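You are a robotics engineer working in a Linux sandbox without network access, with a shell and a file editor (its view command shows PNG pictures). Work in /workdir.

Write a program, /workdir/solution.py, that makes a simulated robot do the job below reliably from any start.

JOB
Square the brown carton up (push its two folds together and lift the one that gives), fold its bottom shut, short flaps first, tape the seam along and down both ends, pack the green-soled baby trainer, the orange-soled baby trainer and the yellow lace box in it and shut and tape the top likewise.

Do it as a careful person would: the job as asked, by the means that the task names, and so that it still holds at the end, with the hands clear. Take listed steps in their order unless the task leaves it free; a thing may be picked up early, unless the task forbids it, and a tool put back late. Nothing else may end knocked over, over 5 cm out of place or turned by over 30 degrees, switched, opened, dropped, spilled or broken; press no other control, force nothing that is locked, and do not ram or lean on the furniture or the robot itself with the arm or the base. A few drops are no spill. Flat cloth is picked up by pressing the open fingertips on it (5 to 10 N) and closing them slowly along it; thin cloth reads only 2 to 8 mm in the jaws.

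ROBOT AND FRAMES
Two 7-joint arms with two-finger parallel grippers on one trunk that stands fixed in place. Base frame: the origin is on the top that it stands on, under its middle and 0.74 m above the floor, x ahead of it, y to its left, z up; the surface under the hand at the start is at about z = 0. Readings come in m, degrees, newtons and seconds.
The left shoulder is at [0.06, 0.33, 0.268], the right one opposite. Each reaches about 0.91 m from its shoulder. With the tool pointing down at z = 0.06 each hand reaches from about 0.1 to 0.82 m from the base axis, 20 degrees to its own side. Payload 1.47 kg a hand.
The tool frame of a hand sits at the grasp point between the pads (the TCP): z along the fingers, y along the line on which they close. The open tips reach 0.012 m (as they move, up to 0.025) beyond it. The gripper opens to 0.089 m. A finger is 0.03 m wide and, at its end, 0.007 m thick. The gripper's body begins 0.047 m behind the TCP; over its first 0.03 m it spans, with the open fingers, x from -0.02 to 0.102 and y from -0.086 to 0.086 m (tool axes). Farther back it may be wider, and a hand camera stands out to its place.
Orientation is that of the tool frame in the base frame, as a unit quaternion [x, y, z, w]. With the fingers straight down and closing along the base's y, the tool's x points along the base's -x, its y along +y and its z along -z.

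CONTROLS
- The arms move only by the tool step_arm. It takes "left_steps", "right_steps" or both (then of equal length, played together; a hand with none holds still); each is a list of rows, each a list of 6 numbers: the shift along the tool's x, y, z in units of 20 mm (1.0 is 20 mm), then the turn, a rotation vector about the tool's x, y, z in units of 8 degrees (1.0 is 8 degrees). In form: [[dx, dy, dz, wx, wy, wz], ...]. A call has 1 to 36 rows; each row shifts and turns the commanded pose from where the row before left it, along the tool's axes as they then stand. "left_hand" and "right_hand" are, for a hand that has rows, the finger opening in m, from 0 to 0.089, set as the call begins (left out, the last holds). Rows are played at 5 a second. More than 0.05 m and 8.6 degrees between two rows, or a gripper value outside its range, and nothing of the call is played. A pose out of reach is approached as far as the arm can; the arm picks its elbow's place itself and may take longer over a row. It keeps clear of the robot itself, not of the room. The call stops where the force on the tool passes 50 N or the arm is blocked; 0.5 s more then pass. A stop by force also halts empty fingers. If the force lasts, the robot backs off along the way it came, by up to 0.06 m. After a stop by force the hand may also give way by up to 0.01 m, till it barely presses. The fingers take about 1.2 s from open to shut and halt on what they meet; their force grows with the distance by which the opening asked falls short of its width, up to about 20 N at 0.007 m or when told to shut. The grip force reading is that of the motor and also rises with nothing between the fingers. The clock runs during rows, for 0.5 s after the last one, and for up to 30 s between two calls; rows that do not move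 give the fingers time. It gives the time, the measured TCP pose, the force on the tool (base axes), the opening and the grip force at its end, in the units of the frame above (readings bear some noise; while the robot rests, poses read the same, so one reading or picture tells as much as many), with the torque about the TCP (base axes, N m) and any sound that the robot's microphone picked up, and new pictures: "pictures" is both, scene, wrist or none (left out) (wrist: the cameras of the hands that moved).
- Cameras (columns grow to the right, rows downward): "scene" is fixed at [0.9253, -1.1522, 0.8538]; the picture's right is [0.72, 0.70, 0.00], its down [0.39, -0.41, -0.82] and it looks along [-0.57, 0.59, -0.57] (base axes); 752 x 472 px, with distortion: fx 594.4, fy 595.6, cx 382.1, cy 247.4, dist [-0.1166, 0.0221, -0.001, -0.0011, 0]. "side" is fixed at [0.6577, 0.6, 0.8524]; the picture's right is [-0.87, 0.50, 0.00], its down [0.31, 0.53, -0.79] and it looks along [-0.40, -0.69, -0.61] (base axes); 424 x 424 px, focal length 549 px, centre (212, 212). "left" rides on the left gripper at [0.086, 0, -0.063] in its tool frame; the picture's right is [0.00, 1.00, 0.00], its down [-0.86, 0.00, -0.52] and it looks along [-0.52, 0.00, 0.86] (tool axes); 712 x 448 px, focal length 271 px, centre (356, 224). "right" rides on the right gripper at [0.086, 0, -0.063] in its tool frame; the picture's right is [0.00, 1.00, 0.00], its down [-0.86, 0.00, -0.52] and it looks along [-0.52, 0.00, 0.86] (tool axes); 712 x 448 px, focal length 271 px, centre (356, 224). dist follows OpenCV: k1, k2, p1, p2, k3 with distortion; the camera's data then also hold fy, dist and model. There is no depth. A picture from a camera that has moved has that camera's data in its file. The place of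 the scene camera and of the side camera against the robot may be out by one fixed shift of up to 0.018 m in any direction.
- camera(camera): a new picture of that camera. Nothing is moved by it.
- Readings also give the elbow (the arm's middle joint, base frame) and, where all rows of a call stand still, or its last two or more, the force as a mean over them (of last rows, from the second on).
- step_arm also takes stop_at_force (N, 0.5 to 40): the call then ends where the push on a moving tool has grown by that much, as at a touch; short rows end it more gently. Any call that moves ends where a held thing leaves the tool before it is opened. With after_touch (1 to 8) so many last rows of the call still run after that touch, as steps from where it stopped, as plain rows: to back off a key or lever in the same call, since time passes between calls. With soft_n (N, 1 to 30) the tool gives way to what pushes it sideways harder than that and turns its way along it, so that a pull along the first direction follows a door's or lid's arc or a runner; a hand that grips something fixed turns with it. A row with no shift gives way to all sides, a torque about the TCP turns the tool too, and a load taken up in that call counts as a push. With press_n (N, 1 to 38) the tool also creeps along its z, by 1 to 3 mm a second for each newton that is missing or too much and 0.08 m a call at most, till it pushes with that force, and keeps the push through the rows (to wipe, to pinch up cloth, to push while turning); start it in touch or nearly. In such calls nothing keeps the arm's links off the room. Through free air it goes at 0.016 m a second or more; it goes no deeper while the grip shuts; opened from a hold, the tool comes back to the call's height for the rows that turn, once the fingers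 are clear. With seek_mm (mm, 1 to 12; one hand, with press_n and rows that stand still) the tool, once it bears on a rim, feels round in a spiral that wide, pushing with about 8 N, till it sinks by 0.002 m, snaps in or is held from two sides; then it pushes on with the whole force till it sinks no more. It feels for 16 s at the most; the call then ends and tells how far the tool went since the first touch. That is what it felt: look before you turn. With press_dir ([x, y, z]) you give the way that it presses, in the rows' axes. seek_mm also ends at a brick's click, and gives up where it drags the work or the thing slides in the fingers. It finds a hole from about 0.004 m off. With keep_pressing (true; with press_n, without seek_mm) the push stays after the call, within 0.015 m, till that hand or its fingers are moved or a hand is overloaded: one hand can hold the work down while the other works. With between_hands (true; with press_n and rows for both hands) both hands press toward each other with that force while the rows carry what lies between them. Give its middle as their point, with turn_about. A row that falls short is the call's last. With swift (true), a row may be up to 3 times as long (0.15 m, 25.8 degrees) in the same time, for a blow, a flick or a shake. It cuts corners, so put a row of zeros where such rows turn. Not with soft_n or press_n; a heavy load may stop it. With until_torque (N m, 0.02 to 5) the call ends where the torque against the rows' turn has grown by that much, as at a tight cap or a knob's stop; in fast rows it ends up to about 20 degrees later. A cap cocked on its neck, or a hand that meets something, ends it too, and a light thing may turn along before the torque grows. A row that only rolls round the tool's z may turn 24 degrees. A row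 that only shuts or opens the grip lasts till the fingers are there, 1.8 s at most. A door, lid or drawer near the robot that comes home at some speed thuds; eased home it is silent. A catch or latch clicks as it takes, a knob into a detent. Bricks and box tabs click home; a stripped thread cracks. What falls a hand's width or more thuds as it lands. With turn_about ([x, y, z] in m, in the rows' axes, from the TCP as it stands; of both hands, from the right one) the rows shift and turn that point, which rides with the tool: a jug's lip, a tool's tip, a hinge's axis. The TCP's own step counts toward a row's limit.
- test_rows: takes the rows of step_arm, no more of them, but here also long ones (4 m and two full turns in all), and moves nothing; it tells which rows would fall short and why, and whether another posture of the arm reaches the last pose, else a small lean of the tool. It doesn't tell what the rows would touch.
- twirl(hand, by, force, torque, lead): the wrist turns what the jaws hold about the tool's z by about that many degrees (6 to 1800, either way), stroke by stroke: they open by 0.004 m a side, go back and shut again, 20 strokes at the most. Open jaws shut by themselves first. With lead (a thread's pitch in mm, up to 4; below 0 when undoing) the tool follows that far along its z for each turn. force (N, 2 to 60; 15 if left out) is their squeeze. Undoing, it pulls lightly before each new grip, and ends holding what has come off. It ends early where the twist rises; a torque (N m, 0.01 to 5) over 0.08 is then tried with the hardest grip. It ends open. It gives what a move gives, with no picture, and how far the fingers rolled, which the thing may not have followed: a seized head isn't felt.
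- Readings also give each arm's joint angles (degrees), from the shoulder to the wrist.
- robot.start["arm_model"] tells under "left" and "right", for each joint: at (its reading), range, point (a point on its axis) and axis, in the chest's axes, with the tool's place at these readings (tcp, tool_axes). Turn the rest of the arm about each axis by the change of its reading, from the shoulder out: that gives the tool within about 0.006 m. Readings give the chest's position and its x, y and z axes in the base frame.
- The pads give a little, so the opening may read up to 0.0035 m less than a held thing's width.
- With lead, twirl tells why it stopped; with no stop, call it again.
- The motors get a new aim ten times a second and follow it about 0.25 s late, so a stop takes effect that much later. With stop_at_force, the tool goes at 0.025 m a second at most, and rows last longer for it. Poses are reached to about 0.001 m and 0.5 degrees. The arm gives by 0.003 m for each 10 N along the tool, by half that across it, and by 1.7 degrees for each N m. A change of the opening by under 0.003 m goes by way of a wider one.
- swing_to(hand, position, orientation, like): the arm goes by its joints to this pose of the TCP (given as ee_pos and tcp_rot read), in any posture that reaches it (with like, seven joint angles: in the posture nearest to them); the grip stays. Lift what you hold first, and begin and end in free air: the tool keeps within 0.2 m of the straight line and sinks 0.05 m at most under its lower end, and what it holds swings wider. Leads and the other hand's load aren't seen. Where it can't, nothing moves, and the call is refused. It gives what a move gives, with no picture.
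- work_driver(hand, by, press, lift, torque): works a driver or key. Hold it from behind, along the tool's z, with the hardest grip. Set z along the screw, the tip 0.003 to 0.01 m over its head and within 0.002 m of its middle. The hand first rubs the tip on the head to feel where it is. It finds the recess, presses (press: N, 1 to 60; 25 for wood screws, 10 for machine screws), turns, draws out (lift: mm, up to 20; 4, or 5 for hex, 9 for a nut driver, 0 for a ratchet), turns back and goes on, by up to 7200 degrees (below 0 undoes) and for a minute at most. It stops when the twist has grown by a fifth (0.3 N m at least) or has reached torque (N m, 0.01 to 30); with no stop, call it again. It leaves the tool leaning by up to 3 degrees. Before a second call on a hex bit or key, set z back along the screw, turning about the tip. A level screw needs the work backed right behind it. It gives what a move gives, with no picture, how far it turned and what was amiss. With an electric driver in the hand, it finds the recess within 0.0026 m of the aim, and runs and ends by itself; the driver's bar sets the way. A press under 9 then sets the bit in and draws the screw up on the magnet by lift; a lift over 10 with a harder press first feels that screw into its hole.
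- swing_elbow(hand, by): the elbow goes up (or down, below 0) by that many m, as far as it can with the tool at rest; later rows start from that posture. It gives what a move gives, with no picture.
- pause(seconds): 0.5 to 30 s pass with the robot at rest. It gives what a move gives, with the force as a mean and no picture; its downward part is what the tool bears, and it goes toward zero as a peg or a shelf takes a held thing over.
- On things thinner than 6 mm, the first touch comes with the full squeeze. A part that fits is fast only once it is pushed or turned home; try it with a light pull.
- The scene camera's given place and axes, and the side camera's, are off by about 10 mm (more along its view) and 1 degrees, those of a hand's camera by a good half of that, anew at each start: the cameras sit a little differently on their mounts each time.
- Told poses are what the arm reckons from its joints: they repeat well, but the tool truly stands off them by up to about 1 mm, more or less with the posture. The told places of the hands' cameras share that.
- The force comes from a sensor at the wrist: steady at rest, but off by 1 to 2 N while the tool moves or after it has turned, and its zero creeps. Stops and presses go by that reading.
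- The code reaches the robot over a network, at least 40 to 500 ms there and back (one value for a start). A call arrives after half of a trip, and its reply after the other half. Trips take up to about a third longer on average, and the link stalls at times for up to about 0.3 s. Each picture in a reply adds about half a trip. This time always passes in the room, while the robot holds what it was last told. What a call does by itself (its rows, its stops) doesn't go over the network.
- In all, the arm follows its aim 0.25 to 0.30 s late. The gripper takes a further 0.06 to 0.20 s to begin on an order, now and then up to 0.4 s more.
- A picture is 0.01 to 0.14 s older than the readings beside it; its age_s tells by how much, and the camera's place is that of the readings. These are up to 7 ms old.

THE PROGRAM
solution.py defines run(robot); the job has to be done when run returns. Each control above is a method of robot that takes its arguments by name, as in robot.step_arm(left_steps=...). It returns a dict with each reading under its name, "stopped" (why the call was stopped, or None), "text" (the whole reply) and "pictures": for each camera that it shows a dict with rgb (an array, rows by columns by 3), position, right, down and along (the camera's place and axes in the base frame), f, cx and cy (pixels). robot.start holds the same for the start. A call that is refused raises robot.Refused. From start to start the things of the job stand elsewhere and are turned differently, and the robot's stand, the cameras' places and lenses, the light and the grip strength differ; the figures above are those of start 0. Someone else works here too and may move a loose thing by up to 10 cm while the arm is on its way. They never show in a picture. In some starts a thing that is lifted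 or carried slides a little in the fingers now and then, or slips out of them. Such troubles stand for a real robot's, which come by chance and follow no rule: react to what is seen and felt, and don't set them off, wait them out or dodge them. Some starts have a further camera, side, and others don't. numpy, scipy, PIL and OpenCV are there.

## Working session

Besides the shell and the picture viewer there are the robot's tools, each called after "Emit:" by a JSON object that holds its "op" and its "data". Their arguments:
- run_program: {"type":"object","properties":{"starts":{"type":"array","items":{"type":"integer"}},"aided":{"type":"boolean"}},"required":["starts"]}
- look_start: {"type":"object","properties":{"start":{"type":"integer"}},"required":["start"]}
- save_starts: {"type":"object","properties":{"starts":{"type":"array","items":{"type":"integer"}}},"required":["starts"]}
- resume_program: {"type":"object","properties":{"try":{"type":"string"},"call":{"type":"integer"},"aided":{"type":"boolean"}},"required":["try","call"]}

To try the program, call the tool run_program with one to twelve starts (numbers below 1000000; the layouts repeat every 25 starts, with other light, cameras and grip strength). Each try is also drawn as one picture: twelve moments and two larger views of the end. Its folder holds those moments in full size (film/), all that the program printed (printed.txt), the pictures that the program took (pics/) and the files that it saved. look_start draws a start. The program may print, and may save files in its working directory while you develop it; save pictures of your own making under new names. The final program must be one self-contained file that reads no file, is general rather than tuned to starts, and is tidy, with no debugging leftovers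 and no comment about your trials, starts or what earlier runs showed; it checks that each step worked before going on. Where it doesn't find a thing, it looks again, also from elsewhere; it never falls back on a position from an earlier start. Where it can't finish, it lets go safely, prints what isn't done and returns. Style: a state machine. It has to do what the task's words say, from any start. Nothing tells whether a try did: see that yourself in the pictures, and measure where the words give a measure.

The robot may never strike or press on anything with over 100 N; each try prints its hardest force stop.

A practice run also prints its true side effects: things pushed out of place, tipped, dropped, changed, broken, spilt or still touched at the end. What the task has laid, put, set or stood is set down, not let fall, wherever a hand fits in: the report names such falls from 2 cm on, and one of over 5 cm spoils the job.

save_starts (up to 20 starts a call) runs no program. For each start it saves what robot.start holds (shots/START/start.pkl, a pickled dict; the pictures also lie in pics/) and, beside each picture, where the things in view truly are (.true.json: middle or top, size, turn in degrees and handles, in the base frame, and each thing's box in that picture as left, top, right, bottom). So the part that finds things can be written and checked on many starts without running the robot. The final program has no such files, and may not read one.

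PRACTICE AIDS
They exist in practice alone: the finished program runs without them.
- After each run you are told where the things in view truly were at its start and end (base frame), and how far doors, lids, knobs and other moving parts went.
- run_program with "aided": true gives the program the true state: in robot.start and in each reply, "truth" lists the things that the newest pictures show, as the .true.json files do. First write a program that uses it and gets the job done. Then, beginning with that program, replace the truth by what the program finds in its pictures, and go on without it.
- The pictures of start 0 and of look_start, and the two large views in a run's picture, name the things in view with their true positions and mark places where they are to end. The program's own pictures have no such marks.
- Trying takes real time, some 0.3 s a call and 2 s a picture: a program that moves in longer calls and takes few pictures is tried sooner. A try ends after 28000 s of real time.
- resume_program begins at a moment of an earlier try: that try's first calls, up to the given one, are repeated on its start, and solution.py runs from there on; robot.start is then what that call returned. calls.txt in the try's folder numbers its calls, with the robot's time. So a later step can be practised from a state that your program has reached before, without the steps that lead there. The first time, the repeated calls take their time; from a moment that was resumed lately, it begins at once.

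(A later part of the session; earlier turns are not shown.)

```bash
cd /workdir && cat src/b_arm.py
```

```text
# ---------------------------------------------------------------- the arms

def chain(link, radius, *points):
    """Balls (link, x, y, z, radius) that fill a tube through the points."""
    balls = []
        count = int(np.ceil(norm(np.subtract(a, b)) / (0.9 * radius)))
        balls += [(link, *p, radius) for p in np.linspace(a, b, count, endpoint=False)]
    return balls + [(link, *points[-1], radius)]


def spin(axis, radians):
    """Rotation matrices about one coordinate axis."""
    i, j = (axis + 1) % 3, (axis + 2) % 3
    R = np.zeros(np.shape(radians) + (3, 3))
    R[..., axis, axis] = 1
    R[..., i, i] = R[..., j, j] = np.cos(radians)
    R[..., j, i] = np.sin(radians)
    R[..., i, j] = -R[..., j, i]
    return R


class Arm:
    """Kinematics of one arm, and its shape as balls. Q is a stack of postures."""

    LIMITS = np.array([[-175, 175], [-116, 118], [-175, 175], [-3, 181], [-175, 175], [-95, 178], [-175, 175]])
    LINKS = np.array([[0, 0, 0], [0, 0, 0], [0, 0, 0], [0.0525, 0, 0.293], [-0.0775, 0, 0.3425],
                      [0, 0, 0], [-0.076, 0, 0.2469]])
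    SHAPE = np.array(
        chain(0, 0.052, (0, 0, -0.22), (0, 0, 0))
        + chain(2, 0.046, (0, 0.075, 0), (0, 0.072, 0.11), (0, 0, 0.15), (0, 0, 0.21))
        + chain(3, 0.046, (0.026, 0, 0.25), (0.0525, 0, 0.293))
        + chain(4, 0.043, (0, -0.065, 0), (-0.0775, -0.06, 0.07), (-0.0775, 0, 0.13), (-0.0775, 0, 0.23))
        + chain(5, 0.038, (0, 0.025, -0.088), (0, 0.05, -0.0625), (0, 0.05, 0))
        + chain(6, 0.042, (0, 0, 0), (-0.076, 0, 0), (-0.076, 0, 0.09))
        + [(7, 0, y, -0.115, 0.037) for y in (-0.015, 0.015)] + [(7, 0, y, -0.075, 0.032) for y in (-0.022, 0.022)]
        + [(7, -0.038, 0, -0.095, 0.024), (7, 0.088, 0, -0.072, 0.02), (7, 0.06, 0, -0.098, 0.015)])
    TOOL_FLIP = np.array([-1, -1, 1])

    def __init__(self, side):
        self.shoulder = np.array([0.06, 0.33 * side, 0.268])
        self.sense = np.array([-side, 1] * 3 + [-side], float)
        self.link = self.SHAPE[:, 0].astype(int)
        self.centres = self.SHAPE[:, 1:4] * [1, -side, 1]
        self.radii = self.SHAPE[:, 4]
        a, b = self.link[:, None], self.link[None]
        self.pairs = np.nonzero((a <= 2) & (b >= 5) | (a == 0) & (b >= 3) | (a == 4) & (b == 7)
                                | (a == 2) & (b == 4) & (self.centres[None, :, 2] > 0.15))

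    def frames(self, Q):
        """Axes and origins of the base, the six inner links and the tool."""
        Q = np.radians(np.atleast_2d(Q)) * self.sense
        R, P = [np.tile(np.eye(3), (len(Q), 1, 1))], [np.tile(self.shoulder, (len(Q), 1))]
        for i in range(7):
            P.append(P[-1] + R[-1] @ self.LINKS[i])
            R.append(R[-1] @ spin(1 if i % 2 else 2, Q[:, i]))
        R[-1] = R[-1] * self.TOOL_FLIP
        return np.stack(R, 1), np.stack(P, 1)

    def tool(self, q):
        R, P = self.frames(q)
        T = shift(P[0, 7])
        T[:3, :3] = R[0, 7]
        return T

    def balls(self, Q, extra):
        """Centres and radii of the arm's balls, followed by extra ones that ride on the tool."""
        R, P = self.frames(Q)
        link = np.r_[self.link, np.full(len(extra), 7)]
        centres = np.vstack([self.centres, extra[:, :3]])
        return P[:, link] + np.einsum('nkij,kj->nki', R[:, link], centres), np.r_[self.radii, extra[:, 3]]

    def spare_travel(self, Q):
        return np.minimum(Q - self.LIMITS[:, 0], self.LIMITS[:, 1] - Q).min(-1)

    def postures(self, T):
        """All postures that put the tool at T, one for each branch and setting of the last joint."""
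        rolls = np.arange(-170, 171, 5.0)
        q7 = np.radians(np.tile(rolls, 2)) * self.sense[6]
        R6 = (T[:3, :3] * self.TOOL_FLIP) @ spin(2, -q7)
        reach = T[:3, 3] - R6 @ self.LINKS[6] - self.shoulder
        upper, fore = self.LINKS[3], self.LINKS[4]
        with np.errstate(invalid='ignore'):
            bend = np.arccos(((reach ** 2).sum(1) - upper @ upper - fore @ fore) / (2 * norm(upper) * norm(fore)))
            q4 = np.arctan2(upper[0], upper[2]) - np.arctan2(fore[0], fore[2]) + bend
            in_forearm = spin(1, -q4) @ upper + fore
            in_wrist = np.einsum('nji,nj->ni', R6, reach)
            q5 = np.arcsin(-in_wrist[:, 1] / in_forearm[:, 0])
        q5[len(rolls):] = np.pi - q5[len(rolls):]
        q6 = np.arctan2(in_forearm[:, 0] * np.cos(q5), in_forearm[:, 2]) - np.arctan2(in_wrist[:, 0], in_wrist[:, 2])
        R3 = R6 @ spin(1, -q6) @ spin(2, -q5) @ spin(1, -q4)
        Q = np.column_stack([np.arctan2(R3[:, 1, 2], R3[:, 0, 2]), np.arccos(np.clip(R3[:, 2, 2], -1, 1)),
                             np.arctan2(R3[:, 2, 1], -R3[:, 2, 0]), q4, q5, q6, q7])
        Q = np.vstack([Q, Q * [1, -1, 1, 1, 1, 1, 1] + [np.pi, 0, np.pi, 0, 0, 0, 0]])
        Q = wrap(np.degrees(Q) * self.sense)
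        return Q[self.spare_travel(Q) > 0]

    def follow(self, Q, path):
        """The postures by which step_arm takes the tool along the path from each of Q, and the worst miss."""
        Q = np.atleast_2d(Q)
        track, miss = [], np.zeros(len(Q))
        for T in path:
            for gain in (0.5, 1, 1):
                R, P = self.frames(Q)
                axes = np.stack([R[:, i + 1, :, 1 if i % 2 else 2] * self.sense[i] for i in range(7)], 1)
                J = np.concatenate([np.cross(axes, P[:, 7:] - P[:, 1:]), 0.3 * axes], 2)
                E = T[:3, :3] @ R[:, 7].transpose(0, 2, 1)
                error = np.c_[T[:3, 3] - P[:, 7], 0.15 * (E[:, [2, 0, 1], [1, 2, 0]] - E[:, [1, 2, 0], [2, 0, 1]])]
                step = J @ np.linalg.solve(J.transpose(0, 2, 1) @ J + 1e-5 * np.eye(6), error[..., None])
                Q = Q + gain * np.degrees(step[..., 0])
            miss = np.maximum(miss, norm(error, axis=1))
            track.append(Q)
        return np.stack(track, 1), miss


def tip_length(width):
    """How far the fingertips reach beyond the TCP at an opening."""
    return np.interp(width, [0, 0.03, 0.06, 0.075, OPEN], [0.0245, 0.024, 0.021, 0.017, 0.012])


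def finger_balls(width):
    tip = tip_length(width)
    return np.array([(0, s * (width / 2 + out), tip - back, 0.014) for s in (-1, 1)
                     for out, back in ((0.003, 0.012), (0.008, 0.036), (0.018, 0.06), (0.028, 0.08))])


NO_BALLS = np.zeros((0, 4))
BASE = np.eye(4)
MAST = [Block(BASE, (-0.03, 0.03), (-0.03, 0.03), (0, 2)), Block(BASE, (-0.09, 0.07), (-0.035, 0.035), (0, 0.11))]
FENCE = [Block(BASE, (-2, 2), (-2, 2), (-1, 0)), Block(BASE, (0.61, 2), (-2, 2), (0, 2)),
         Block(BASE, (-2, -0.31), (-2, 2), (0, 2)), Block(BASE, (0.0, 2), (0.5, 2), (0, 2))]
REST = np.array([-5.0, -44, 0, 132, 0, 92, -5])
TOO_AWKWARD = 25


class Rig:
    """Moves the arms, keeping them clear of each other and of the known obstacles."""

    def __init__(self, robot):
        self.robot = robot
        self.reply = robot.start
        self.arms = {hand: Arm(SIDE[hand]) for hand in HANDS}
        self.aim = {hand: self.pose(hand) for hand in HANDS}
        self.load = {hand: NO_BALLS for hand in HANDS}
        self.obstacles = {'mast': MAST, 'fence': FENCE}
        self.sounds = []

    # readings

    def pose(self, hand):
        T = shift(self.reply[hand + '_ee_pos'])
        T[:3, :3] = Rotation.from_quat(self.reply[hand + '_tcp_rot']).as_matrix()
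        return T

    def joints(self, hand):
        return np.array(self.reply[hand + '_joint angles'], float)

    def force(self, hand):
        return np.array(self.reply[hand + '_ft_force'], float)

    def width(self, hand):
        return self.reply[hand + '_width']

    # planning

    def balls(self, hand, Q):
        return self.arms[hand].balls(Q, np.vstack([finger_balls(self.width(hand)), self.load[hand]]))

    def clearance(self, hand, Q, touching=None):
        """For each posture the arm's distance from itself and from the room.

        With touching, the obstacles it names do not count, nor do the fingers and their load.
        """
        arm = self.arms[hand]
        centres, radii = self.balls(hand, Q)
        i, j = arm.pairs
        own = (norm(centres[:, i] - centres[:, j], axis=2) - radii[i] - radii[j]).min(1)
        moving = slice(np.count_nonzero(arm.link == 0), len(radii) if touching is None else len(arm.link))
        blocks = [b for name, group in self.obstacles.items() if name not in (touching or ()) for b in group]
        room = np.min([(b.distance(centres[:, moving]) - radii[moving]).min(1) for b in blocks], axis=0)
        trunk, held = slice(np.count_nonzero(arm.link <= 4)), slice(len(arm.link), None)
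        return own, np.minimum(room, ball_gap(centres[:, trunk], radii[trunk], centres[:, held], radii[held]))

    def spacing(self, hand, Q):
        """For each posture the arm's distance from the other arm as it stands."""
        return ball_gap(*self.balls(hand, Q), *self.balls(OTHER[hand], self.joints(OTHER[hand])))

    def tracks(self, hand, path, touching):
        """The joint tracks by which the arm can follow a path, with their costs, the easiest first."""
        arm = self.arms[hand]
        starts = arm.postures(path[0])
        if not len(starts):
            return []
        Q, miss = arm.follow(starts, path)
        jump = np.abs(np.diff(Q, axis=1, prepend=Q[:, :1])).max((1, 2))
        costs = (shortfall(arm.spare_travel(Q).min(1), 22, 6) + (jump / 25) ** 2 + 1000 * (miss > 0.01)
                 + ((Q[:, :, [1, 2, 4]] / [90, 200, 200]) ** 2).sum(2).mean(1)
                 + ((Q[:, 0] - self.joints(hand)) ** 2).sum(1) / 400 ** 2)
        Q = Q[:, np.unique(np.linspace(0, len(path) - 1, 40).round().astype(int))]
        found = []
        for k in np.flatnonzero(costs < TOO_AWKWARD):
            own, room = (d.min() for d in self.clearance(hand, Q[k], touching))
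            found.append((costs[k] + shortfall(own, 0.07, 0.012) + shortfall(room, 0.025, 0.007), Q[k]))
        return sorted(found, key=lambda track: track[0])

    def plan(self, ways, touching=(), partner=None):
        """The cost and the joint tracks of the easiest manner to follow the ways.

        With a way for one hand only, partner is the posture of the other arm.
        """
        options = {hand: self.tracks(hand, path, touching) for hand, path in fill_in(ways, 0.03, 8).items()}
        for hand in set(HANDS) - set(ways):
            options[hand] = [(0, np.array([self.joints(hand) if partner is None else partner]))]
        right = [(cost, Q, self.balls(RIGHT, Q)) for cost, Q in options[RIGHT]]
        best = np.inf, None
        for left_cost, left_track in options[LEFT]:
            left_balls = self.balls(LEFT, left_track) if left_cost < best[0] else None
            for right_cost, right_track, right_balls in right:
                if left_cost + right_cost >= best[0]:
                    break
                cost = left_cost + right_cost + shortfall(ball_gap(*left_balls, *right_balls).min(), 0.06, 0.011)
                if cost < best[0]:
                    best = cost, {LEFT: left_track, RIGHT: right_track}
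        return best

    def choose(self, hand, ways, touching=(), good=2.0):
        """The first of the ways that the arm follows with ease while the other rests, or else
        the least awkward: (index, cost)."""
        costs = []
        for way in ways:
            costs.append(self.plan({hand: way}, touching, REST)[0])
            if costs[-1] < good:
                break
        return int(np.argmin(costs)), min(costs)

    def route(self, hand, goal, attempt=0):
        """Postures through which the arm can swing to the goal, or None. Each attempt finds another way.

        What the hand carries is not tipped about the line between the pads, on which it could turn.
        """
        arm, start = self.arms[hand], self.joints(hand)
        ends = np.array([start, goal])
        at_ends = np.array([*self.clearance(hand, ends), self.spacing(hand, ends)]) - 0.004
        random, berth = np.random.default_rng(attempt), (0, 0.012, 0, 0.025, 0.005)[attempt]
        lever = norm(self.load[hand][:, :3], axis=1).max(initial=0)

        def pitch(Q):
            up = arm.frames(Q)[0][:, 7, 2]
            return np.degrees(np.arctan2(up[:, 0], -up[:, 2]))

        def free(Q):
            away = np.abs(Q[:, None] - ends).max(2)
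            needed = np.minimum((at_ends[:, None] + (0.0004 + berth / 30) * away).min(2), np.add([[0.05], [0.03], [0.06]], berth))
            distances = np.array([*self.clearance(hand, Q), self.spacing(hand, Q)])
            tipped = np.abs(pitch(Q) - pitch(ends).mean()) - np.ptp(pitch(ends)) / 2
            return (distances > needed).all(0) & (tipped * lever < 2)

        def line(a, b):
            return np.linspace(a, b, int(np.abs(a - b).max() / 3) + 2)

        def samples(spread):
            """Postures near the straight way of the joints, and some that hold the tool over its straight way."""
            shares = random.uniform(0, 1, 300)
            Q = start + shares[:, None] * (goal - start) + random.normal(0, spread, (300, 7))
            for k in range(0, 300, 2):
                T = blend(arm.tool(start), arm.tool(goal), np.clip(1.4 * shares[k] - 0.2, 0, 1))
                T[:3, 3] += random.uniform((-1, -1, 0), (1, 1, 2)) * spread / 300
                yaw, lean = random.normal(0, spread, 2)
                T[:3, :3] = (turn(Z, yaw / 2) @ turn(np.cross(Z, T[:3, 1]), lean) @ T)[:3, :3]
                options = arm.postures(T)
                if len(options):
                    Q[k] = options[norm(options - Q[k], axis=1).argmin()]
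            return Q[(arm.spare_travel(Q) > 10) & free(Q)][:30]

        if at_ends[2, 1] < 0.01:
            return None
        nodes, verdicts = ends, {(0, 1): False} if attempt > 1 else {}
        for spread in (0, 15, 25, 40, 60):
            if spread:
                nodes = np.vstack([nodes, samples(spread)])
            lengths = norm((nodes[:, None] - nodes) * [1, 1, 1, 1, 0.6, 0.6, 0.3], axis=2) + 10
            while True:
                for edge in (edge for edge, clear in verdicts.items() if not clear):
                    lengths[edge] = lengths[edge[::-1]] = 0
                before = dijkstra(lengths, indices=1, return_predecessors=True)[1]
                if before[0] < 0:
                    break
                stops = [0]
                while stops[-1] != 1:
                    stops.append(before[stops[-1]])
                for edge in zip(stops, stops[1:]):
                    if edge not in verdicts:
                        verdicts[edge] = free(line(*nodes[list(edge)])).all()
                    if not verdicts[edge]:
                        break
                else:
                    return nodes[stops[1:]]
        return None

    # motion

    def take_in(self, reply):
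        self.reply = reply
        for line in reply['text'].splitlines():
            if line.startswith('heard:'):
                self.sounds += [word.strip() for word in line[6:].split(',')]

    def swing(self, hand, goal):
        """One straight move of the joints, in halves where the tool would stray far; returns whether it got there."""
        arm, start = self.arms[hand], self.joints(hand)
        T = arm.tool(goal)
        places = arm.frames(np.linspace(start, goal, 9))[1][:, 7]
        strays = (norm(places - np.linspace(places[0], places[-1], 9), axis=1).max() > 0.14
                  or places[:, 2].min() < places[[0, -1], 2].min() - 0.03)
        if not strays:
            try:
                self.take_in(self.robot.swing_to(hand=hand, position=T[:3, 3].tolist(), like=goal.tolist(),
                                                 orientation=Rotation.from_matrix(T[:3, :3]).as_quat().tolist()))
            except self.robot.Refused:
                if np.abs(goal - start).max() < 15:
                    return False
            else:
                self.aim[hand] = self.pose(hand) if self.reply['stopped'] else T
                if self.reply['stopped']:
                    raise Trouble(f'the {hand} arm was stopped on its way')
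                return np.abs(self.joints(hand) - goal).max() < 12
        return self.swing(hand, (start + goal) / 2) and self.swing(hand, goal)

    def travel(self, hand, goal):
        for attempt in range(5):
            stops = self.route(hand, goal, attempt)
            if stops is not None and all(self.swing(hand, q) for q in stops):
                return
        raise Trouble(f'the {hand} arm has no free way')

    def ready(self, ways, touching=()):
        """Brings each hand to the start of its way, in a posture that suits all of the way."""
        cost, tracks = self.plan(ways, touching)
        if cost > TOO_AWKWARD:
            raise Trouble('the work is out of reach for the ' + ' and '.join(ways) + ' arm')
        order = sorted(ways, key=lambda hand: -self.spacing(hand, tracks[hand][:1])[0])
        if len(ways) > 1 and self.route(order[0], tracks[order[0]][0]) is None:
            self.rest(order[1])
        for hand in order:
            self.travel(hand, tracks[hand][0])

    def rest(self, hand):
        """Takes the hand up and out of the way, before its own shoulder."""
        if np.abs(self.joints(hand) - REST).max() > 8:
            self.travel(hand, REST)

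    def move(self, ways, widths=None, step=0.025, angle=6.0, settle=0, **options):
        """Takes the hands through their poses together; returns whether they got to the end."""
        paths = fill_in({hand: [self.aim[hand], *way] for hand, way in ways.items()}, step, angle)
        paths = {hand: path[1:] + path[-1:] * settle for hand, path in paths.items()}
        options.update({hand + '_hand': float(width) for hand, width in (widths or {}).items()})
        done = 0
        while done < max(map(len, paths.values())):
            for hand, path in paths.items():
                part = [self.aim[hand], *path[done:done + 36]]
                steps = [inv(a) @ b for a, b in zip(part, part[1:])]
                options[hand + '_steps'] = [np.r_[T[:3, 3] / 0.02, rotation_vector(T) / 8].tolist() for T in steps]
                self.aim[hand] = part[-1]
            self.take_in(self.robot.step_arm(**options))
            stopped = self.reply['stopped'] or ''
            if not stopped and 'out of reach' not in self.reply['text']:
                done += 36
                continue
            self.aim.update({hand: self.pose(hand) for hand in (HANDS if stopped else ways)})
            # Fingers that come off card they pressed on are reported as if they had lost it.
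            parted = re.search(r'row (\d+) \((\w+) hand\): the held thing left', stopped)
            if not parted or len(self.load[parted[2]]):
                return False
            done += max(int(parted[1]) - 2, 0)
        return True

    def follow(self, ways, **options):
        """As move, for a motion that has to get to its end."""
        if not self.move(ways, **options):
            raise Trouble('a move of the ' + ' and '.join(ways) + ' hand was cut short')

    def grip(self, widths):
        self.move({hand: [self.aim[hand]] for hand in widths}, widths, settle=1)

    def touch(self, hand, T, force):
        """Moves slowly toward T; returns whether the hand met something."""
        self.move({hand: [T]}, step=0.002, stop_at_force=force)
        return bool(self.reply['stopped'])


def ball_gap(centres_a, radii_a, centres_b, radii_b):
    """The least distance between two sets of balls, for each of a stack of such sets."""
    squares = ((centres_a ** 2).sum(2)[:, :, None] + (centres_b ** 2).sum(2)[:, None]
               - 2 * centres_a @ centres_b.transpose(0, 2, 1))
    return (np.sqrt(np.maximum(squares, 0)) - radii_a[:, None] - radii_b).min((1, 2))


def shortfall(value, wanted, scale):
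    return (np.maximum(0, wanted - value) / scale) ** 2
```

```bash
cd /workdir && sed -n 1,300p src/e_job.py
```

```text
# ---------------------------------------------------------------- poses of the hands

SQUARING_SPOT, STANDING_SPOT = on_table(0.232, 0.0), on_table(0.272, -0.035)
BENCH = [Block(BASE, (0.1, 0.365), (-0.28, 0.125), (0, 1)), Block(BASE, (0.16, 0.305), (0, 0.17), (0, 1))]
HANDY_SPOT = on_table(0.35, 0.2)
GRASP_HEIGHT = {GREEN: 0.044, ORANGE: 0.044, LACES: 0.028}
GRASP_WIDTH = 0.043
GUN_HOLD = shift(-0.112, -0.012, 0.03) @ down(0) @ turn(Y, 60)
TAPE_TAIL = 0.06


def both(way_of):
    return {hand: way_of(hand) for hand in HANDS}


def edge_on(hand, point, tilt, roll=0.0):
    """The hand, leaning out to its own side, with the narrow side of its fingertips at the point."""
    side = SIDE[hand]
    return shift(point) @ turn(Y, roll) @ turn(X, -side * tilt) @ down(90 * side) @ shift(0.015, 0, -0.023)


def on_long_flap(hand, hinges, angle, radius=0.055, away=0.0, y=-0.005):
    """The shut fingers on the outside of a long flap: the left hand's is the far one."""
    off, side = CARD + away, SIDE[hand]
    x = WIDTH / 2 - radius * sin(angle) + off * cos(angle) + 0.007
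    return hinges @ edge_on(hand, (side * x, side * y, 0.014 + radius * cos(angle) + off * sin(angle)), 27, side * 10)


def grasps_of(name, along=None, pitches=(0, 15, -15, 30, -30, 45), headings=(0, 180)):
    """Poses of the tool in a thing's frame that hold it across its width, the plainest first."""
    along = along or ((0,) if name == LACES else (-0.015, 0.005, -0.035))
    return [shift(x, 0, GRASP_HEIGHT[name]) @ down(heading) @ turn(Y, pitch)
            for pitch in pitches for x in along for heading in headings]


def opening_for(name):
    return np.ptp(EXTENT[name][1]) + 0.026


def balls_of(name, hold):
    along, across, up = EXTENT[name]
    radius = max(across[1], up[1] / 2)
    centres = [(x, 0, up[1] / 2) for x in np.linspace(along[0] + radius, along[1] - radius, 4)]
    return np.c_[apply(inv(hold), centres), np.full(4, radius)]


class Berth:
    """Where one of the goods goes in the carton, and how it has to be held to get there.

    Between the flaps the hand only fits near the middle, with its camera along the seam. So it leans
    to set a thing down toward one side, and then pushes it on to the wall.
    """

    def __init__(self, name, side, y, along, pitches):
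        self.name, self.side, self.y = name, side, y
        self.holds = grasps_of(name, (along,), pitches, (0,))
        if name == LACES:
            self.holds += [turn(Z, 180) @ hold for hold in self.holds]

    def tool(self, carton, hold):
        lean, half_width = 20 * abs(self.side), EXTENT[self.name][1][1]
        level = turn(Z, -90 * np.sign(hold[0, 0])) @ hold
        height = 2 * CARD + level[2, 3] * cos(lean) + half_width * sin(lean)
        return (carton @ shift(0.019 * self.side or 0.006, self.y + level[1, 3], height) @ turn(Y, -lean * self.side)
                @ shift(-level[:3, 3]) @ level)

    def pushing(self, carton):
        last = WIDTH / 2 - np.ptp(EXTENT[self.name][1]) - 0.008
        return [carton @ shift(self.side * x, min(self.y, 0.052), z) @ turn(Y, -self.side * lean) @ down(-90)
                @ turn(Y, -5) @ shift(0, 0, -tip_length(0))
                for x, z, lean in ((last - 0.024, 0.08, 3), (last - 0.024, 0.013, 3), (last, 0.013, 14), (last - 0.01, 0.02, 8))
                if self.side]


BERTHS = {LACES: Berth(LACES, 1, 0.06, 0.018, (-8, 0, -18)), ORANGE: Berth(ORANGE, -1, 0.03, -0.006, (-5, 3, -18)),
          GREEN: Berth(GREEN, 0, -0.03, -0.02, (20, 14, 26))}


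class Seam:
    """The poses of both hands for taping. The gun is drawn from the carton's left end to its right."""

    def __init__(self, carton, top):
        self.carton, self.top = carton, top
        out, over = END + ROLLER_RADIUS, ROLLER_RADIUS
        self.coming = self.roller(out + 0.03, -0.04, 10)
        self.first_end = [self.roller(out, z, 5) for z in np.linspace(-TAPE_TAIL, -0.012, 4)]
        self.first_edge = self.roller(out + 0.008, over + 0.01, 8)
        self.along = [self.roller(y, over, np.interp(y, [-0.11, 0.06], [25, 3])) for y in np.linspace(0.104, -0.104, 9)]
        self.last_edge = [self.roller(-0.104, over + 0.018, lean) for lean in range(32, 73, 8)] + [self.roller(-out - 0.01, over + 0.01, 72)]
        self.last_end = [self.roller(-out, z, 72) for z in np.linspace(-0.013, -TAPE_TAIL, 4)]
        self.cut = self.roller(-out - 0.11, 0.01 - TAPE_TAIL, 65)
        self.steadying = self.holder(0, y=-0.035)
        self.aside = self.holder(0.21 - top, x=-0.125, heading=-70, pitch=20)

    def roller(self, y, z, lean):
        return self.carton @ shift(0, y, self.top + z) @ turn(X, lean) @ turn(Y, 90) @ inv(shift(GUN_ROLLER)) @ GUN_HOLD

    def holder(self, z, y=-0.06, x=0.0, heading=-45, pitch=35):
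        return self.carton @ shift(x, y, self.top + z) @ down(heading) @ turn(Y, pitch) @ shift(0.009, 0, -tip_length(OPEN))


# ---------------------------------------------------------------- the job

class Job:
    """Each state is a method that returns the name of the next state."""

    def __init__(self, robot):
        self.rig = Rig(robot)
        self.eyes = Eyes(self.rig)
        self.state = 'survey'
        self.home = {}
        self.packed = []

    def run(self):
        while self.state != 'done':
            self.state = self.step()

    def step(self):
        return getattr(self, self.state)()

    # making room

    def survey(self):
        self.eyes.survey()
        self.home = dict(self.eyes.places)
        return 'clear_bench'

    def clear_bench(self):
        """Sets aside whatever of the goods lies where the carton is to be worked on."""
        places = self.eyes.places
        in_the_way = [name for name in GOODS if nearest(BENCH, footprint(name, places[name])) < 0]
        if not in_the_way:
            return 'ease_leaflet_back'
        self.set_aside(min(in_the_way, key=lambda name: abs(places[name][1, 3])), BENCH)
        return 'clear_bench'

    def easiest_hold(self, name, place, holds, hands=HANDS):
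        """Which hand takes a thing most easily by which of the holds: (cost, hand, hold)."""
        holds = [hold for hold in holds if self.fingers_fit(name, place @ hold)]
        ways = [[raised(place @ hold, 0.1), place @ hold] for hold in holds]
        best = np.inf, None, None
        for hand in sorted(hands, key=lambda hand: -SIDE[hand] * place[1, 3]):
            if holds and best[0] > 3:
                index, cost = self.rig.choose(hand, ways, [name])
                best = min(best, (cost, hand, holds[index]), key=lambda option: option[0])
        return best

    def fingers_fit(self, name, T):
        balls = finger_balls(opening_for(name))
        others = [b for other, group in self.rig.obstacles.items() if other not in (name, 'fence') for b in group]
        return min((b.distance(apply(T, balls[:, :3])) - balls[:, 3]).min() for b in others) > -0.004

    def pick(self, name, hand, hold):
        rig, eyes = self.rig, self.eyes
        place = eyes.places[name]
        rig.rest(OTHER[hand])
        rig.ready({hand: [raised(place @ hold, 0.1), place @ hold]}, [name])
        rig.grip({hand: opening_for(name)})
        distance, angle = gap(eyes.spot(name, hand), place)
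        if distance > 0.015 or angle > 12:
            raise Trouble(f'the {name} is not where it was')
        T = eyes.places[name] @ hold
        rig.follow({hand: [raised(T, 0.08), T]}, step=0.015, settle=1)
        rig.grip({hand: 0})
        rig.load[hand] = balls_of(name, hold)
        del rig.obstacles[name]
        rig.follow({hand: [raised(T, 0.07)]}, step=0.015)
        if abs(rig.width(hand) - GRASP_WIDTH) > 0.016:
            raise Trouble(f'the {name} is not in the hand')

    def free_spots(self, name, taken):
        """Places with bare table all round, the nearest first."""
        others = [b for other, group in self.rig.obstacles.items() if other not in (name, 'fence') for b in group]
        spots = []
        for x, y, yaw in itertools.product(np.arange(0.18, 0.43, 0.02), np.arange(0.13, 0.4, 0.02), range(-180, 180, 30)):
            spot = on_table(x, y, yaw)
            points = footprint(name, spot)
            if (all(b.distance(points).min() > 0.012 for b in taken) and nearest(others, points) > 0.025
                    and norm(points[:, :2] - self.rig.arms[LEFT].shoulder[:2], axis=1).min() > 0.09
                    and self.eyes.bare(points).mean() > 0.85):
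                spots.append(spot)
        return sorted(spots, key=lambda spot: gap(spot, HANDY_SPOT)[0] + gap(spot, HANDY_SPOT)[1] / 1000)

    def set_aside(self, name, taken=()):
        """Moves one of the goods to a free spot, if it can to one from where it is easy to pack."""
        rig = self.rig
        cost, hand, hold = self.easiest_hold(name, self.eyes.places[name], grasps_of(name))
        if cost > TOO_AWKWARD:
            raise Trouble(f'no hand gets at the {name}')
        best = np.inf, None
        for spot in self.free_spots(name, taken)[:120]:
            cost = 3 * self.easiest_hold(name, spot, [hold], [hand])[0]
            if cost < best[0]:
                cost += min(self.easiest_hold(name, spot, BERTHS[name].holds, [LEFT])[0], 10)
                best = min(best, (cost, spot), key=lambda option: option[0])
            if best[0] < 7:
                break
        if best[0] > 3 * TOO_AWKWARD:
            raise Trouble(f'there is no room for the {name}')
        T = best[1] @ hold
        self.pick(name, hand, hold)
        rig.ready({hand: [raised(T, 0.09), T]})
        self.set_down(name, hand, T, opening_for(name))
        rig.follow({hand: [raised(T, 0.1)]})
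        self.eyes.places[name] = best[1]
        self.eyes.spot(name, hand)

    def set_down(self, name, hand, T, opening):
        """Lowers a held thing till it stands, and lets go."""
        rig = self.rig
        rig.follow({hand: [raised(T, 0.012)]})
        rig.touch(hand, raised(T, -0.006), 2.5)
        rig.grip({hand: opening})
        rig.load[hand] = NO_BALLS

    def ease_leaflet_back(self):
        return 'place_sheet'

    # squaring up

    def place_sheet(self):
        """Slides the flat carton under the fingertips to where both hands can reach its folds."""
        rig = self.rig
        sheet = self.eyes.carton(FLAT)
        distance, angle = gap(sheet, SQUARING_SPOT)
        if distance < 0.008 and angle < 2.5:
            return 'square_up'
        middle = shift(np.mean(SHEET, axis=1))
        best = None
        for hand in HANDS:
            holds = [shift(0, y, 0) @ down(heading) @ shift(0, 0, -tip_length(OPEN) - 0.006) for y in (0, 0.04) for heading in (90, -90)]
            ways = [[raised(sheet @ middle @ hold, 0.06), sheet @ middle @ hold, SQUARING_SPOT @ middle @ hold] for hold in holds]
            index, cost = rig.choose(hand, ways, [CARTON], good=0.5)
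            if best is None or cost < best[0]:
                best = cost, hand, ways[index]
        _, hand, way = best
        rig.rest(OTHER[hand])
        rig.ready({hand: way}, [CARTON])
        rig.follow({hand: [raised(way[1], 0.012)]}, widths={hand: OPEN}, step=0.01)
        if not rig.touch(hand, raised(way[1], -0.012), 5):
            raise Trouble('the fingers do not meet the flat carton')
        depth = rig.aim[hand][2, 3] - way[1][2, 3] - 0.002
        rig.follow({hand: [raised(way[1], depth)]}, settle=1)
        rig.follow({hand: [raised(way[2], depth)]}, step=0.008, angle=3, settle=1)
        rig.follow({hand: [raised(way[2], 0.08)]})
        self.eyes.places[CARTON] = SQUARING_SPOT
        return 'place_sheet'

    def square_up(self):
        """Pushes the folds together, lifts the one that gives, and bends it past square so that it stays."""
        rig = self.rig
        sheet = self.eyes.places[CARTON]

        def frame(angle):
            return sheet @ shift(0, np.interp(angle, [30, 88], [0, -0.07]), 0)

        def stop(angle, away=0.0):
            return frame(angle) @ edge_on(LEFT, (0, LENGTH / 2 + away, np.interp(angle, [35, 88], [0.002, 0.016])),
                                          np.interp(angle, [35, 88], [0, 27]))

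        def lifter(angle, away=0.0, press=0.0):
            fold = (0, -LENGTH / 2 - WIDTH * cos(angle) - away, CARD + WIDTH * sin(angle) - press)
            tilt, overlap = np.interp(angle, [10, 60], [10, 20]), np.interp(angle, [10, 60, 80], [0.005, 0.02, 0.026])
            return (frame(angle) @ shift(fold) @ turn(Y, np.interp(angle, [30, 80], [12, 0])) @ turn(X, tilt) @ down(0)
                    @ shift(0, -OPEN / 2, overlap - tip_length(OPEN)))

        rising = np.arange(10, 89, 6)
        rig.grip({LEFT: 0.03, RIGHT: OPEN})
        rig.ready({LEFT: [raised(stop(2, 0.012), 0.08), stop(2, 0.012)] + [stop(a) for a in rising],
                   RIGHT: [raised(lifter(2, 0.015), 0.08), lifter(2, 0.015)] + [lifter(a) for a in rising]}, [CARTON])
        rig.follow({LEFT: [stop(2, 0.012)], RIGHT: [lifter(2, 0.015)]}, step=0.012, settle=1)
        squeeze = 0.006
        for angle in (2, 2, 2, 2.5, 3, 4, 6, 10):
            rig.follow({LEFT: [stop(angle, -squeeze)], RIGHT: [lifter(angle, -squeeze)]}, step=0.003, settle=3)
            squeeze += np.clip((35 + rig.force(RIGHT)[1]) / 2500, -0.002, 0.005)
        easing = [(angle, -squeeze * max(0, 1 - (angle - 10) / 25)) for angle in rising]
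        rig.follow({LEFT: [stop(*k) for k in easing], RIGHT: [lifter(*k) for k in easing]}, step=0.005, settle=1)
        for press in np.arange(0.006, 0.016, 0.0015):
            rig.follow({RIGHT: [lifter(88, 0, press)]}, settle=2)
            if rig.force(RIGHT)[2] > 9:
                break
        else:
            raise Trouble('the carton did not open')
        rig.follow({LEFT: [raised(stop(88, 0.02), 0.05), raised(stop(88, 0.06), 0.2)]})
        rig.follow({RIGHT: [lifter(angle, 0, press) for angle in range(93, 134, 5)]}, step=0.007, settle=12)
        rig.follow({RIGHT: [lifter(angle, 0, press / 2) for angle in range(128, 87, -5)] + [raised(lifter(88, 0.02), 0.08)]},
                   step=0.015)
        self.eyes.expect(LYING, frame(70))
        return 'stand_up'

    def tip_over(self, stance, next_stance, pin):
        """Takes the carton between the hands by its ends and tips it a quarter turn away from the robot.

        pin is where the fingers hold it: how far behind the edge it tips over, and how high. The hands
        turn it in the air till the pin is past that edge, then set the edge down and let it pivot.
        """
        rig = self.rig
        edge = self.eyes.carton(stance) @ shift(REACH[stance], 0, 0)
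```

```bash
cd /workdir && sed -n 300,540p src/e_job.py
```

```text
        edge = self.eyes.carton(stance) @ shift(REACH[stance], 0, 0)
        last_edge = STANDING_SPOT @ shift(-REACH[next_stance], 0, 0)
        carried = np.degrees(np.arctan2(*pin)) + 14
        first_roll = 46 - carried

        def hold(hand, edge, angle, reach):
            point = apply(turn(Y, angle), (-pin[0], SIDE[hand] * reach, pin[1]))
            return edge @ edge_on(hand, point, 12, np.interp(angle, [0, carried, 90], [first_roll, 46, 25]))

        def tipping(hand, reach):
            stages = np.r_[np.linspace(0, carried, 5), np.linspace(carried, 90, 7)]
            drawn_in = np.r_[0, 0.06, 0.26, 0.6, np.full(5, 0.9), 0.92, 0.96, 1]
            heights = np.r_[np.full(5, 0.008), np.linspace(-0.001, -0.002, 7)]
            return [hold(hand, raised(blend(edge, last_edge, share), z), angle, reach)
                    for angle, share, z in zip(stages, drawn_in, heights)]

        wide, tight = END + 0.018, END - 0.0035
        coming = both(lambda hand: [raised(hold(hand, edge, 0, wide), 0.07), hold(hand, edge, 0, wide)])
        leaving = both(lambda hand: [tipping(hand, wide)[-1], raised(tipping(hand, wide + 0.015)[-1], 0.11)])
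        rig.grip(both(lambda hand: 0.022))
        rig.ready(both(lambda hand: coming[hand] + tipping(hand, tight) + leaving[hand]), [CARTON])
        rig.follow(coming, settle=2)
        slack = rig.force(LEFT)[1] - rig.force(RIGHT)[1]
        rig.follow(both(lambda hand: [hold(hand, edge, 0, tight)]), step=0.003, settle=3)
        squeeze = (rig.force(LEFT)[1] - rig.force(RIGHT)[1] - slack) / 2
        if squeeze < 2:
            raise Trouble('the carton is not between the hands')
        tight -= (9 - squeeze) / 3000
        rig.follow(both(lambda hand: [hold(hand, edge, 0, tight)] + tipping(hand, tight)), step=0.01, angle=4, settle=1)
        rig.follow(leaving, step=0.008)
        self.eyes.expect(next_stance, STANDING_SPOT)

    def stand_up(self):
        self.tip_over(LYING, INVERTED, (0.097, 0.135))
        return 'fold_short_flaps'

    def lay_on_side(self):
        self.tip_over(INVERTED, ON_SIDE, (0.075, 0.138))
        return 'set_upright'

    def set_upright(self):
        self.tip_over(ON_SIDE, UPRIGHT, (0.07, 0.13))
        return 'pack'

    def pack(self):
        rig, eyes, hand = self.rig, self.eyes, LEFT
        name = next((name for name in GOODS if name not in self.packed), None)
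        if name is None:
            return 'fold_short_flaps'
        berth, carton = BERTHS[name], eyes.carton(UPRIGHT)
        cost, _, hold = self.easiest_hold(name, eyes.places[name], berth.holds, [hand])
        if cost > 5:
            self.set_aside(name)
            return 'pack'
        self.pick(name, hand, hold)
        T, pushing = berth.tool(carton, hold), berth.pushing(carton)
        rig.ready({hand: [raised(T, 0.19), T, *pushing]}, [CARTON])
        rig.move({hand: [raised(T, -0.006)]}, step=0.0055, stop_at_force=3)
        rig.grip({hand: rig.width(hand) + 0.012})
        rig.load[hand] = NO_BALLS
        rig.follow({hand: [raised(T, 0.06)]}, step=0.008)
        eyes.spot(name, hand)
        if pushing:
            rig.grip({hand: 0})
            rig.follow({hand: pushing}, step=0.006, angle=3)
        rig.follow({hand: [raised(rig.aim[hand], 0.22 - rig.aim[hand][2, 3])]})
        eyes.spot(name, hand)
        del rig.obstacles[name]
        self.packed.append(name)
        return 'pack'

    def fold_short_flaps(self):
        rig, stance = self.rig, self.eyes.stance
        hinges = raised(self.eyes.carton(stance), HEIGHT[stance] - 2 * CARD)
        tilt, deepest = 25, (155 if stance == INVERTED else 106)

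        def pusher(hand, angle, radius=0.062, away=0.0):
            off = CARD + away + max(0, 0.03 * sin(angle - 90 + tilt))
            point = (0, SIDE[hand] * (LENGTH / 2 - radius * sin(angle) + off * cos(angle)), radius * cos(angle) + off * sin(angle))
            return hinges @ edge_on(hand, point, tilt, 5)

        coming = both(lambda hand: [pusher(hand, 0, 0.11, 0.04), pusher(hand, 0, away=0.025)])
        folding = both(lambda hand: [pusher(hand, angle) for angle in np.linspace(0, deepest, 16)])
        leaving = both(lambda hand: [pusher(hand, 90), pusher(hand, 45, away=0.01), pusher(hand, 10, 0.13)])
        rig.grip(both(lambda hand: 0.02))
        rig.ready(both(lambda hand: coming[hand] + folding[hand] + leaving[hand]), [CARTON])
        rig.follow(coming)
        rig.follow(folding, step=0.007, settle=8)
        rig.follow(leaving, step=0.012)
        return 'fold_long_flaps' if stance == INVERTED else 'pin_short_flaps'

    def pin_short_flaps(self):
        """Over the goods the short flaps do not stay down, so one hand holds them till a long flap is over them."""
        rig = self.rig
        hinges = raised(self.eyes.carton(UPRIGHT), HEIGHT[UPRIGHT] - CARD)
        pin = hinges @ shift(0.03, 0, tip_length(OPEN) - 0.014) @ down(0)

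        def pusher(angle, radius=0.05, away=0.0):
            return on_long_flap(RIGHT, hinges, angle, radius, away, y=0.075)

        coming = [pusher(0, 0.13, 0.02), pusher(0, away=0.02)]
        folding = [pusher(angle) for angle in range(0, 91, 6)]
        leaving = [pusher(60), pusher(30), pusher(10, 0.14)]
        rig.grip({LEFT: OPEN, RIGHT: 0})
        rig.ready({LEFT: [raised(pin, 0.12), pin], RIGHT: coming + folding}, [CARTON])
        rig.follow({LEFT: [pin], RIGHT: coming[1:]}, step=0.005, settle=2)
        self.eyes.shot('scene'), self.eyes.shot(LEFT), log(SPY.brief())
        rig.follow({RIGHT: folding}, step=0.007, settle=4)
        rig.follow({RIGHT: leaving}, step=0.012)
        rig.follow({LEFT: [raised(pin, 0.13)]}, step=0.012)
        return 'fold_long_flaps'

    def fold_long_flaps(self):
        rig, stance = self.rig, self.eyes.stance
        hinges = raised(self.eyes.carton(stance), HEIGHT[stance] - CARD)
        first = {LEFT: 0, RIGHT: 0 if stance == INVERTED else 40}
        coming = both(lambda hand: [shift(0, SIDE[hand] * 0.05, 0) @ on_long_flap(hand, hinges, 0, 0.12, 0.02),
                                    on_long_flap(hand, hinges, 0, 0.1, 0.02), on_long_flap(hand, hinges, first[hand], away=0.02)])
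        folding = both(lambda hand: [on_long_flap(hand, hinges, angle) for angle in np.linspace(first[hand], 90, 16)])
        leaving = both(lambda hand: [on_long_flap(hand, hinges, 60), on_long_flap(hand, hinges, 30),
                                     shift(0, SIDE[hand] * 0.08, 0) @ on_long_flap(hand, hinges, 10, 0.13)])
        rig.grip(both(lambda hand: 0))
        rig.ready(both(lambda hand: coming[hand] + folding[hand] + leaving[hand]), [CARTON])
        rig.follow(coming)
        rig.follow(folding, step=0.007, settle=8)
        rig.follow(leaving, step=0.012)
        return 'take_gun'

    def gun_lift(self, place):
        """Poses of the hand from holding the gun as it lies to holding it nose down."""
        nose = place @ shift(GUN_NOSE)
        way = [place @ GUN_HOLD] + [raised(nose @ turn(Y, angle) @ inv(nose) @ place @ GUN_HOLD, 0.002) for angle in range(5, 91, 5)]
        return way + [raised(way[-1], 0.08)]

    def take_gun(self):
        rig, eyes, hand = self.rig, self.eyes, RIGHT
        eyes.carton(eyes.stance)
        rig.grip({hand: 0.055})
        lift = self.gun_lift(eyes.inspect(GUN, hand))
        rig.ready({hand: [raised(lift[0], 0.1), *lift]}, [GUN])
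        rig.follow({hand: lift[:1]}, step=0.015, settle=1)
        rig.grip({hand: 0})
        rig.follow({hand: lift[1:]}, settle=2)
        if abs(rig.width(hand) - 0.022) > 0.005:
            raise Trouble('the tape gun is not in the hand')
        rig.load[hand] = np.c_[apply(inv(GUN_HOLD), GUN_BALLS[:, :3]), GUN_BALLS[:, 3]]
        del rig.obstacles[GUN]
        return 'hold_flaps'

    def roll_on(self, hand, way, normal, push, give):
        """Rolls tape on along the way, pushing against the normal. give is the hand's yield in m/N."""
        rig = self.rig
        rig.follow({hand: [shift(normal * 0.012) @ way[0]]}, step=0.012, settle=4)
        unloaded, depth = rig.force(hand), -0.004

        def press(T):
            rig.follow({hand: [shift(-normal * depth) @ T]}, step=0.004, settle=3)
            return push - (rig.force(hand) - unloaded) @ normal

        while (lack := press(way[0])) > 0.1 * push:
            depth += lack * give * 0.7
            if depth > 0.02 + push * give:
                raise Trouble('the roller does not meet the carton')
        for T in way[1:]:
            depth += lack * give * 0.7
            lack = press(T)
        rig.follow({hand: [shift(normal * (0.012 + push * give - depth)) @ way[-1]]}, step=0.006)

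    def seam(self):
        return Seam(self.eyes.places[CARTON], HEIGHT[self.eyes.stance])

    def bear_down(self, hand, T, force):
        """Lowers the open fingers on what lies at T till they press on it with the force."""
        rig = self.rig
        rig.grip({hand: OPEN})
        unloaded = rig.force(hand)[2]
        for height in np.arange(-0.002, -0.02, -0.002):
            rig.follow({hand: [raised(T, height)]}, step=0.005, settle=2)
            if rig.force(hand)[2] - unloaded > force:
                return
        raise Trouble('the fingers do not meet the carton')

    def hold_flaps(self):
        """Brings the gun to the start of the seam, and holds the long flaps shut with the other hand."""
        rig, seam = self.rig, self.seam()
        rig.grip({LEFT: 0})
        rig.ready({LEFT: [seam.holder(0.1), *[seam.holder(0)] * 4, seam.holder(0.04), *[seam.aside] * 3, seam.steadying],
                   RIGHT: [seam.coming, seam.coming, seam.first_end[0], seam.first_edge, *[seam.along[1]] * 3,
                           seam.along[-1], *seam.last_edge[-1:] * 2, seam.last_end[-1], seam.cut]}, [CARTON])
        self.bear_down(LEFT, seam.holder(0), 26)
        return 'tape_first_end'

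    def tape_first_end(self):
        rig, seam = self.rig, self.seam()
        self.roll_on(RIGHT, seam.first_end, seam.carton[:3, 1], 4.0, 0.0025)
        rig.follow({RIGHT: [seam.first_edge]}, step=0.008)
        self.roll_on(RIGHT, seam.along[:2], Z, 7, 0.0005)
        return 'tape_seam'

    def tape_seam(self):
        rig, seam = self.rig, self.seam()
        rig.follow({LEFT: [seam.holder(0.04)]})
        rig.grip({LEFT: 0})
        rig.follow({LEFT: [seam.aside]})
        self.roll_on(RIGHT, seam.along[1:], Z, 7, 0.0005)
        rig.follow({RIGHT: seam.last_edge})
        return 'tape_last_end'

    def tape_last_end(self):
        rig, seam = self.rig, self.seam()
        rig.follow({LEFT: [raised(seam.steadying, 0.03)]})
        self.bear_down(LEFT, seam.steadying, 15)
        self.roll_on(RIGHT, seam.last_end, -seam.carton[:3, 1], 4.5, 0.0012)
        rig.follow({RIGHT: [seam.cut]}, step=0.012)
        rig.follow({LEFT: [raised(seam.steadying, 0.12)]})
        return 'put_gun_back'

    def put_gun_back(self):
        rig, hand = self.rig, RIGHT
        way = self.gun_lift(self.home[GUN])[::-1]
        rig.ready({hand: way + [raised(way[-1], 0.1)]})
        rig.follow({hand: way}, step=0.015, settle=1)
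        rig.grip({hand: 0.055})
        rig.load[hand] = NO_BALLS
        rig.follow({hand: [raised(way[-1], 0.1)]})
        self.eyes.note(GUN, self.home[GUN])
        return 'lay_on_side' if self.eyes.stance == INVERTED else 'done'


def run(robot):
    Job(robot).run()
```

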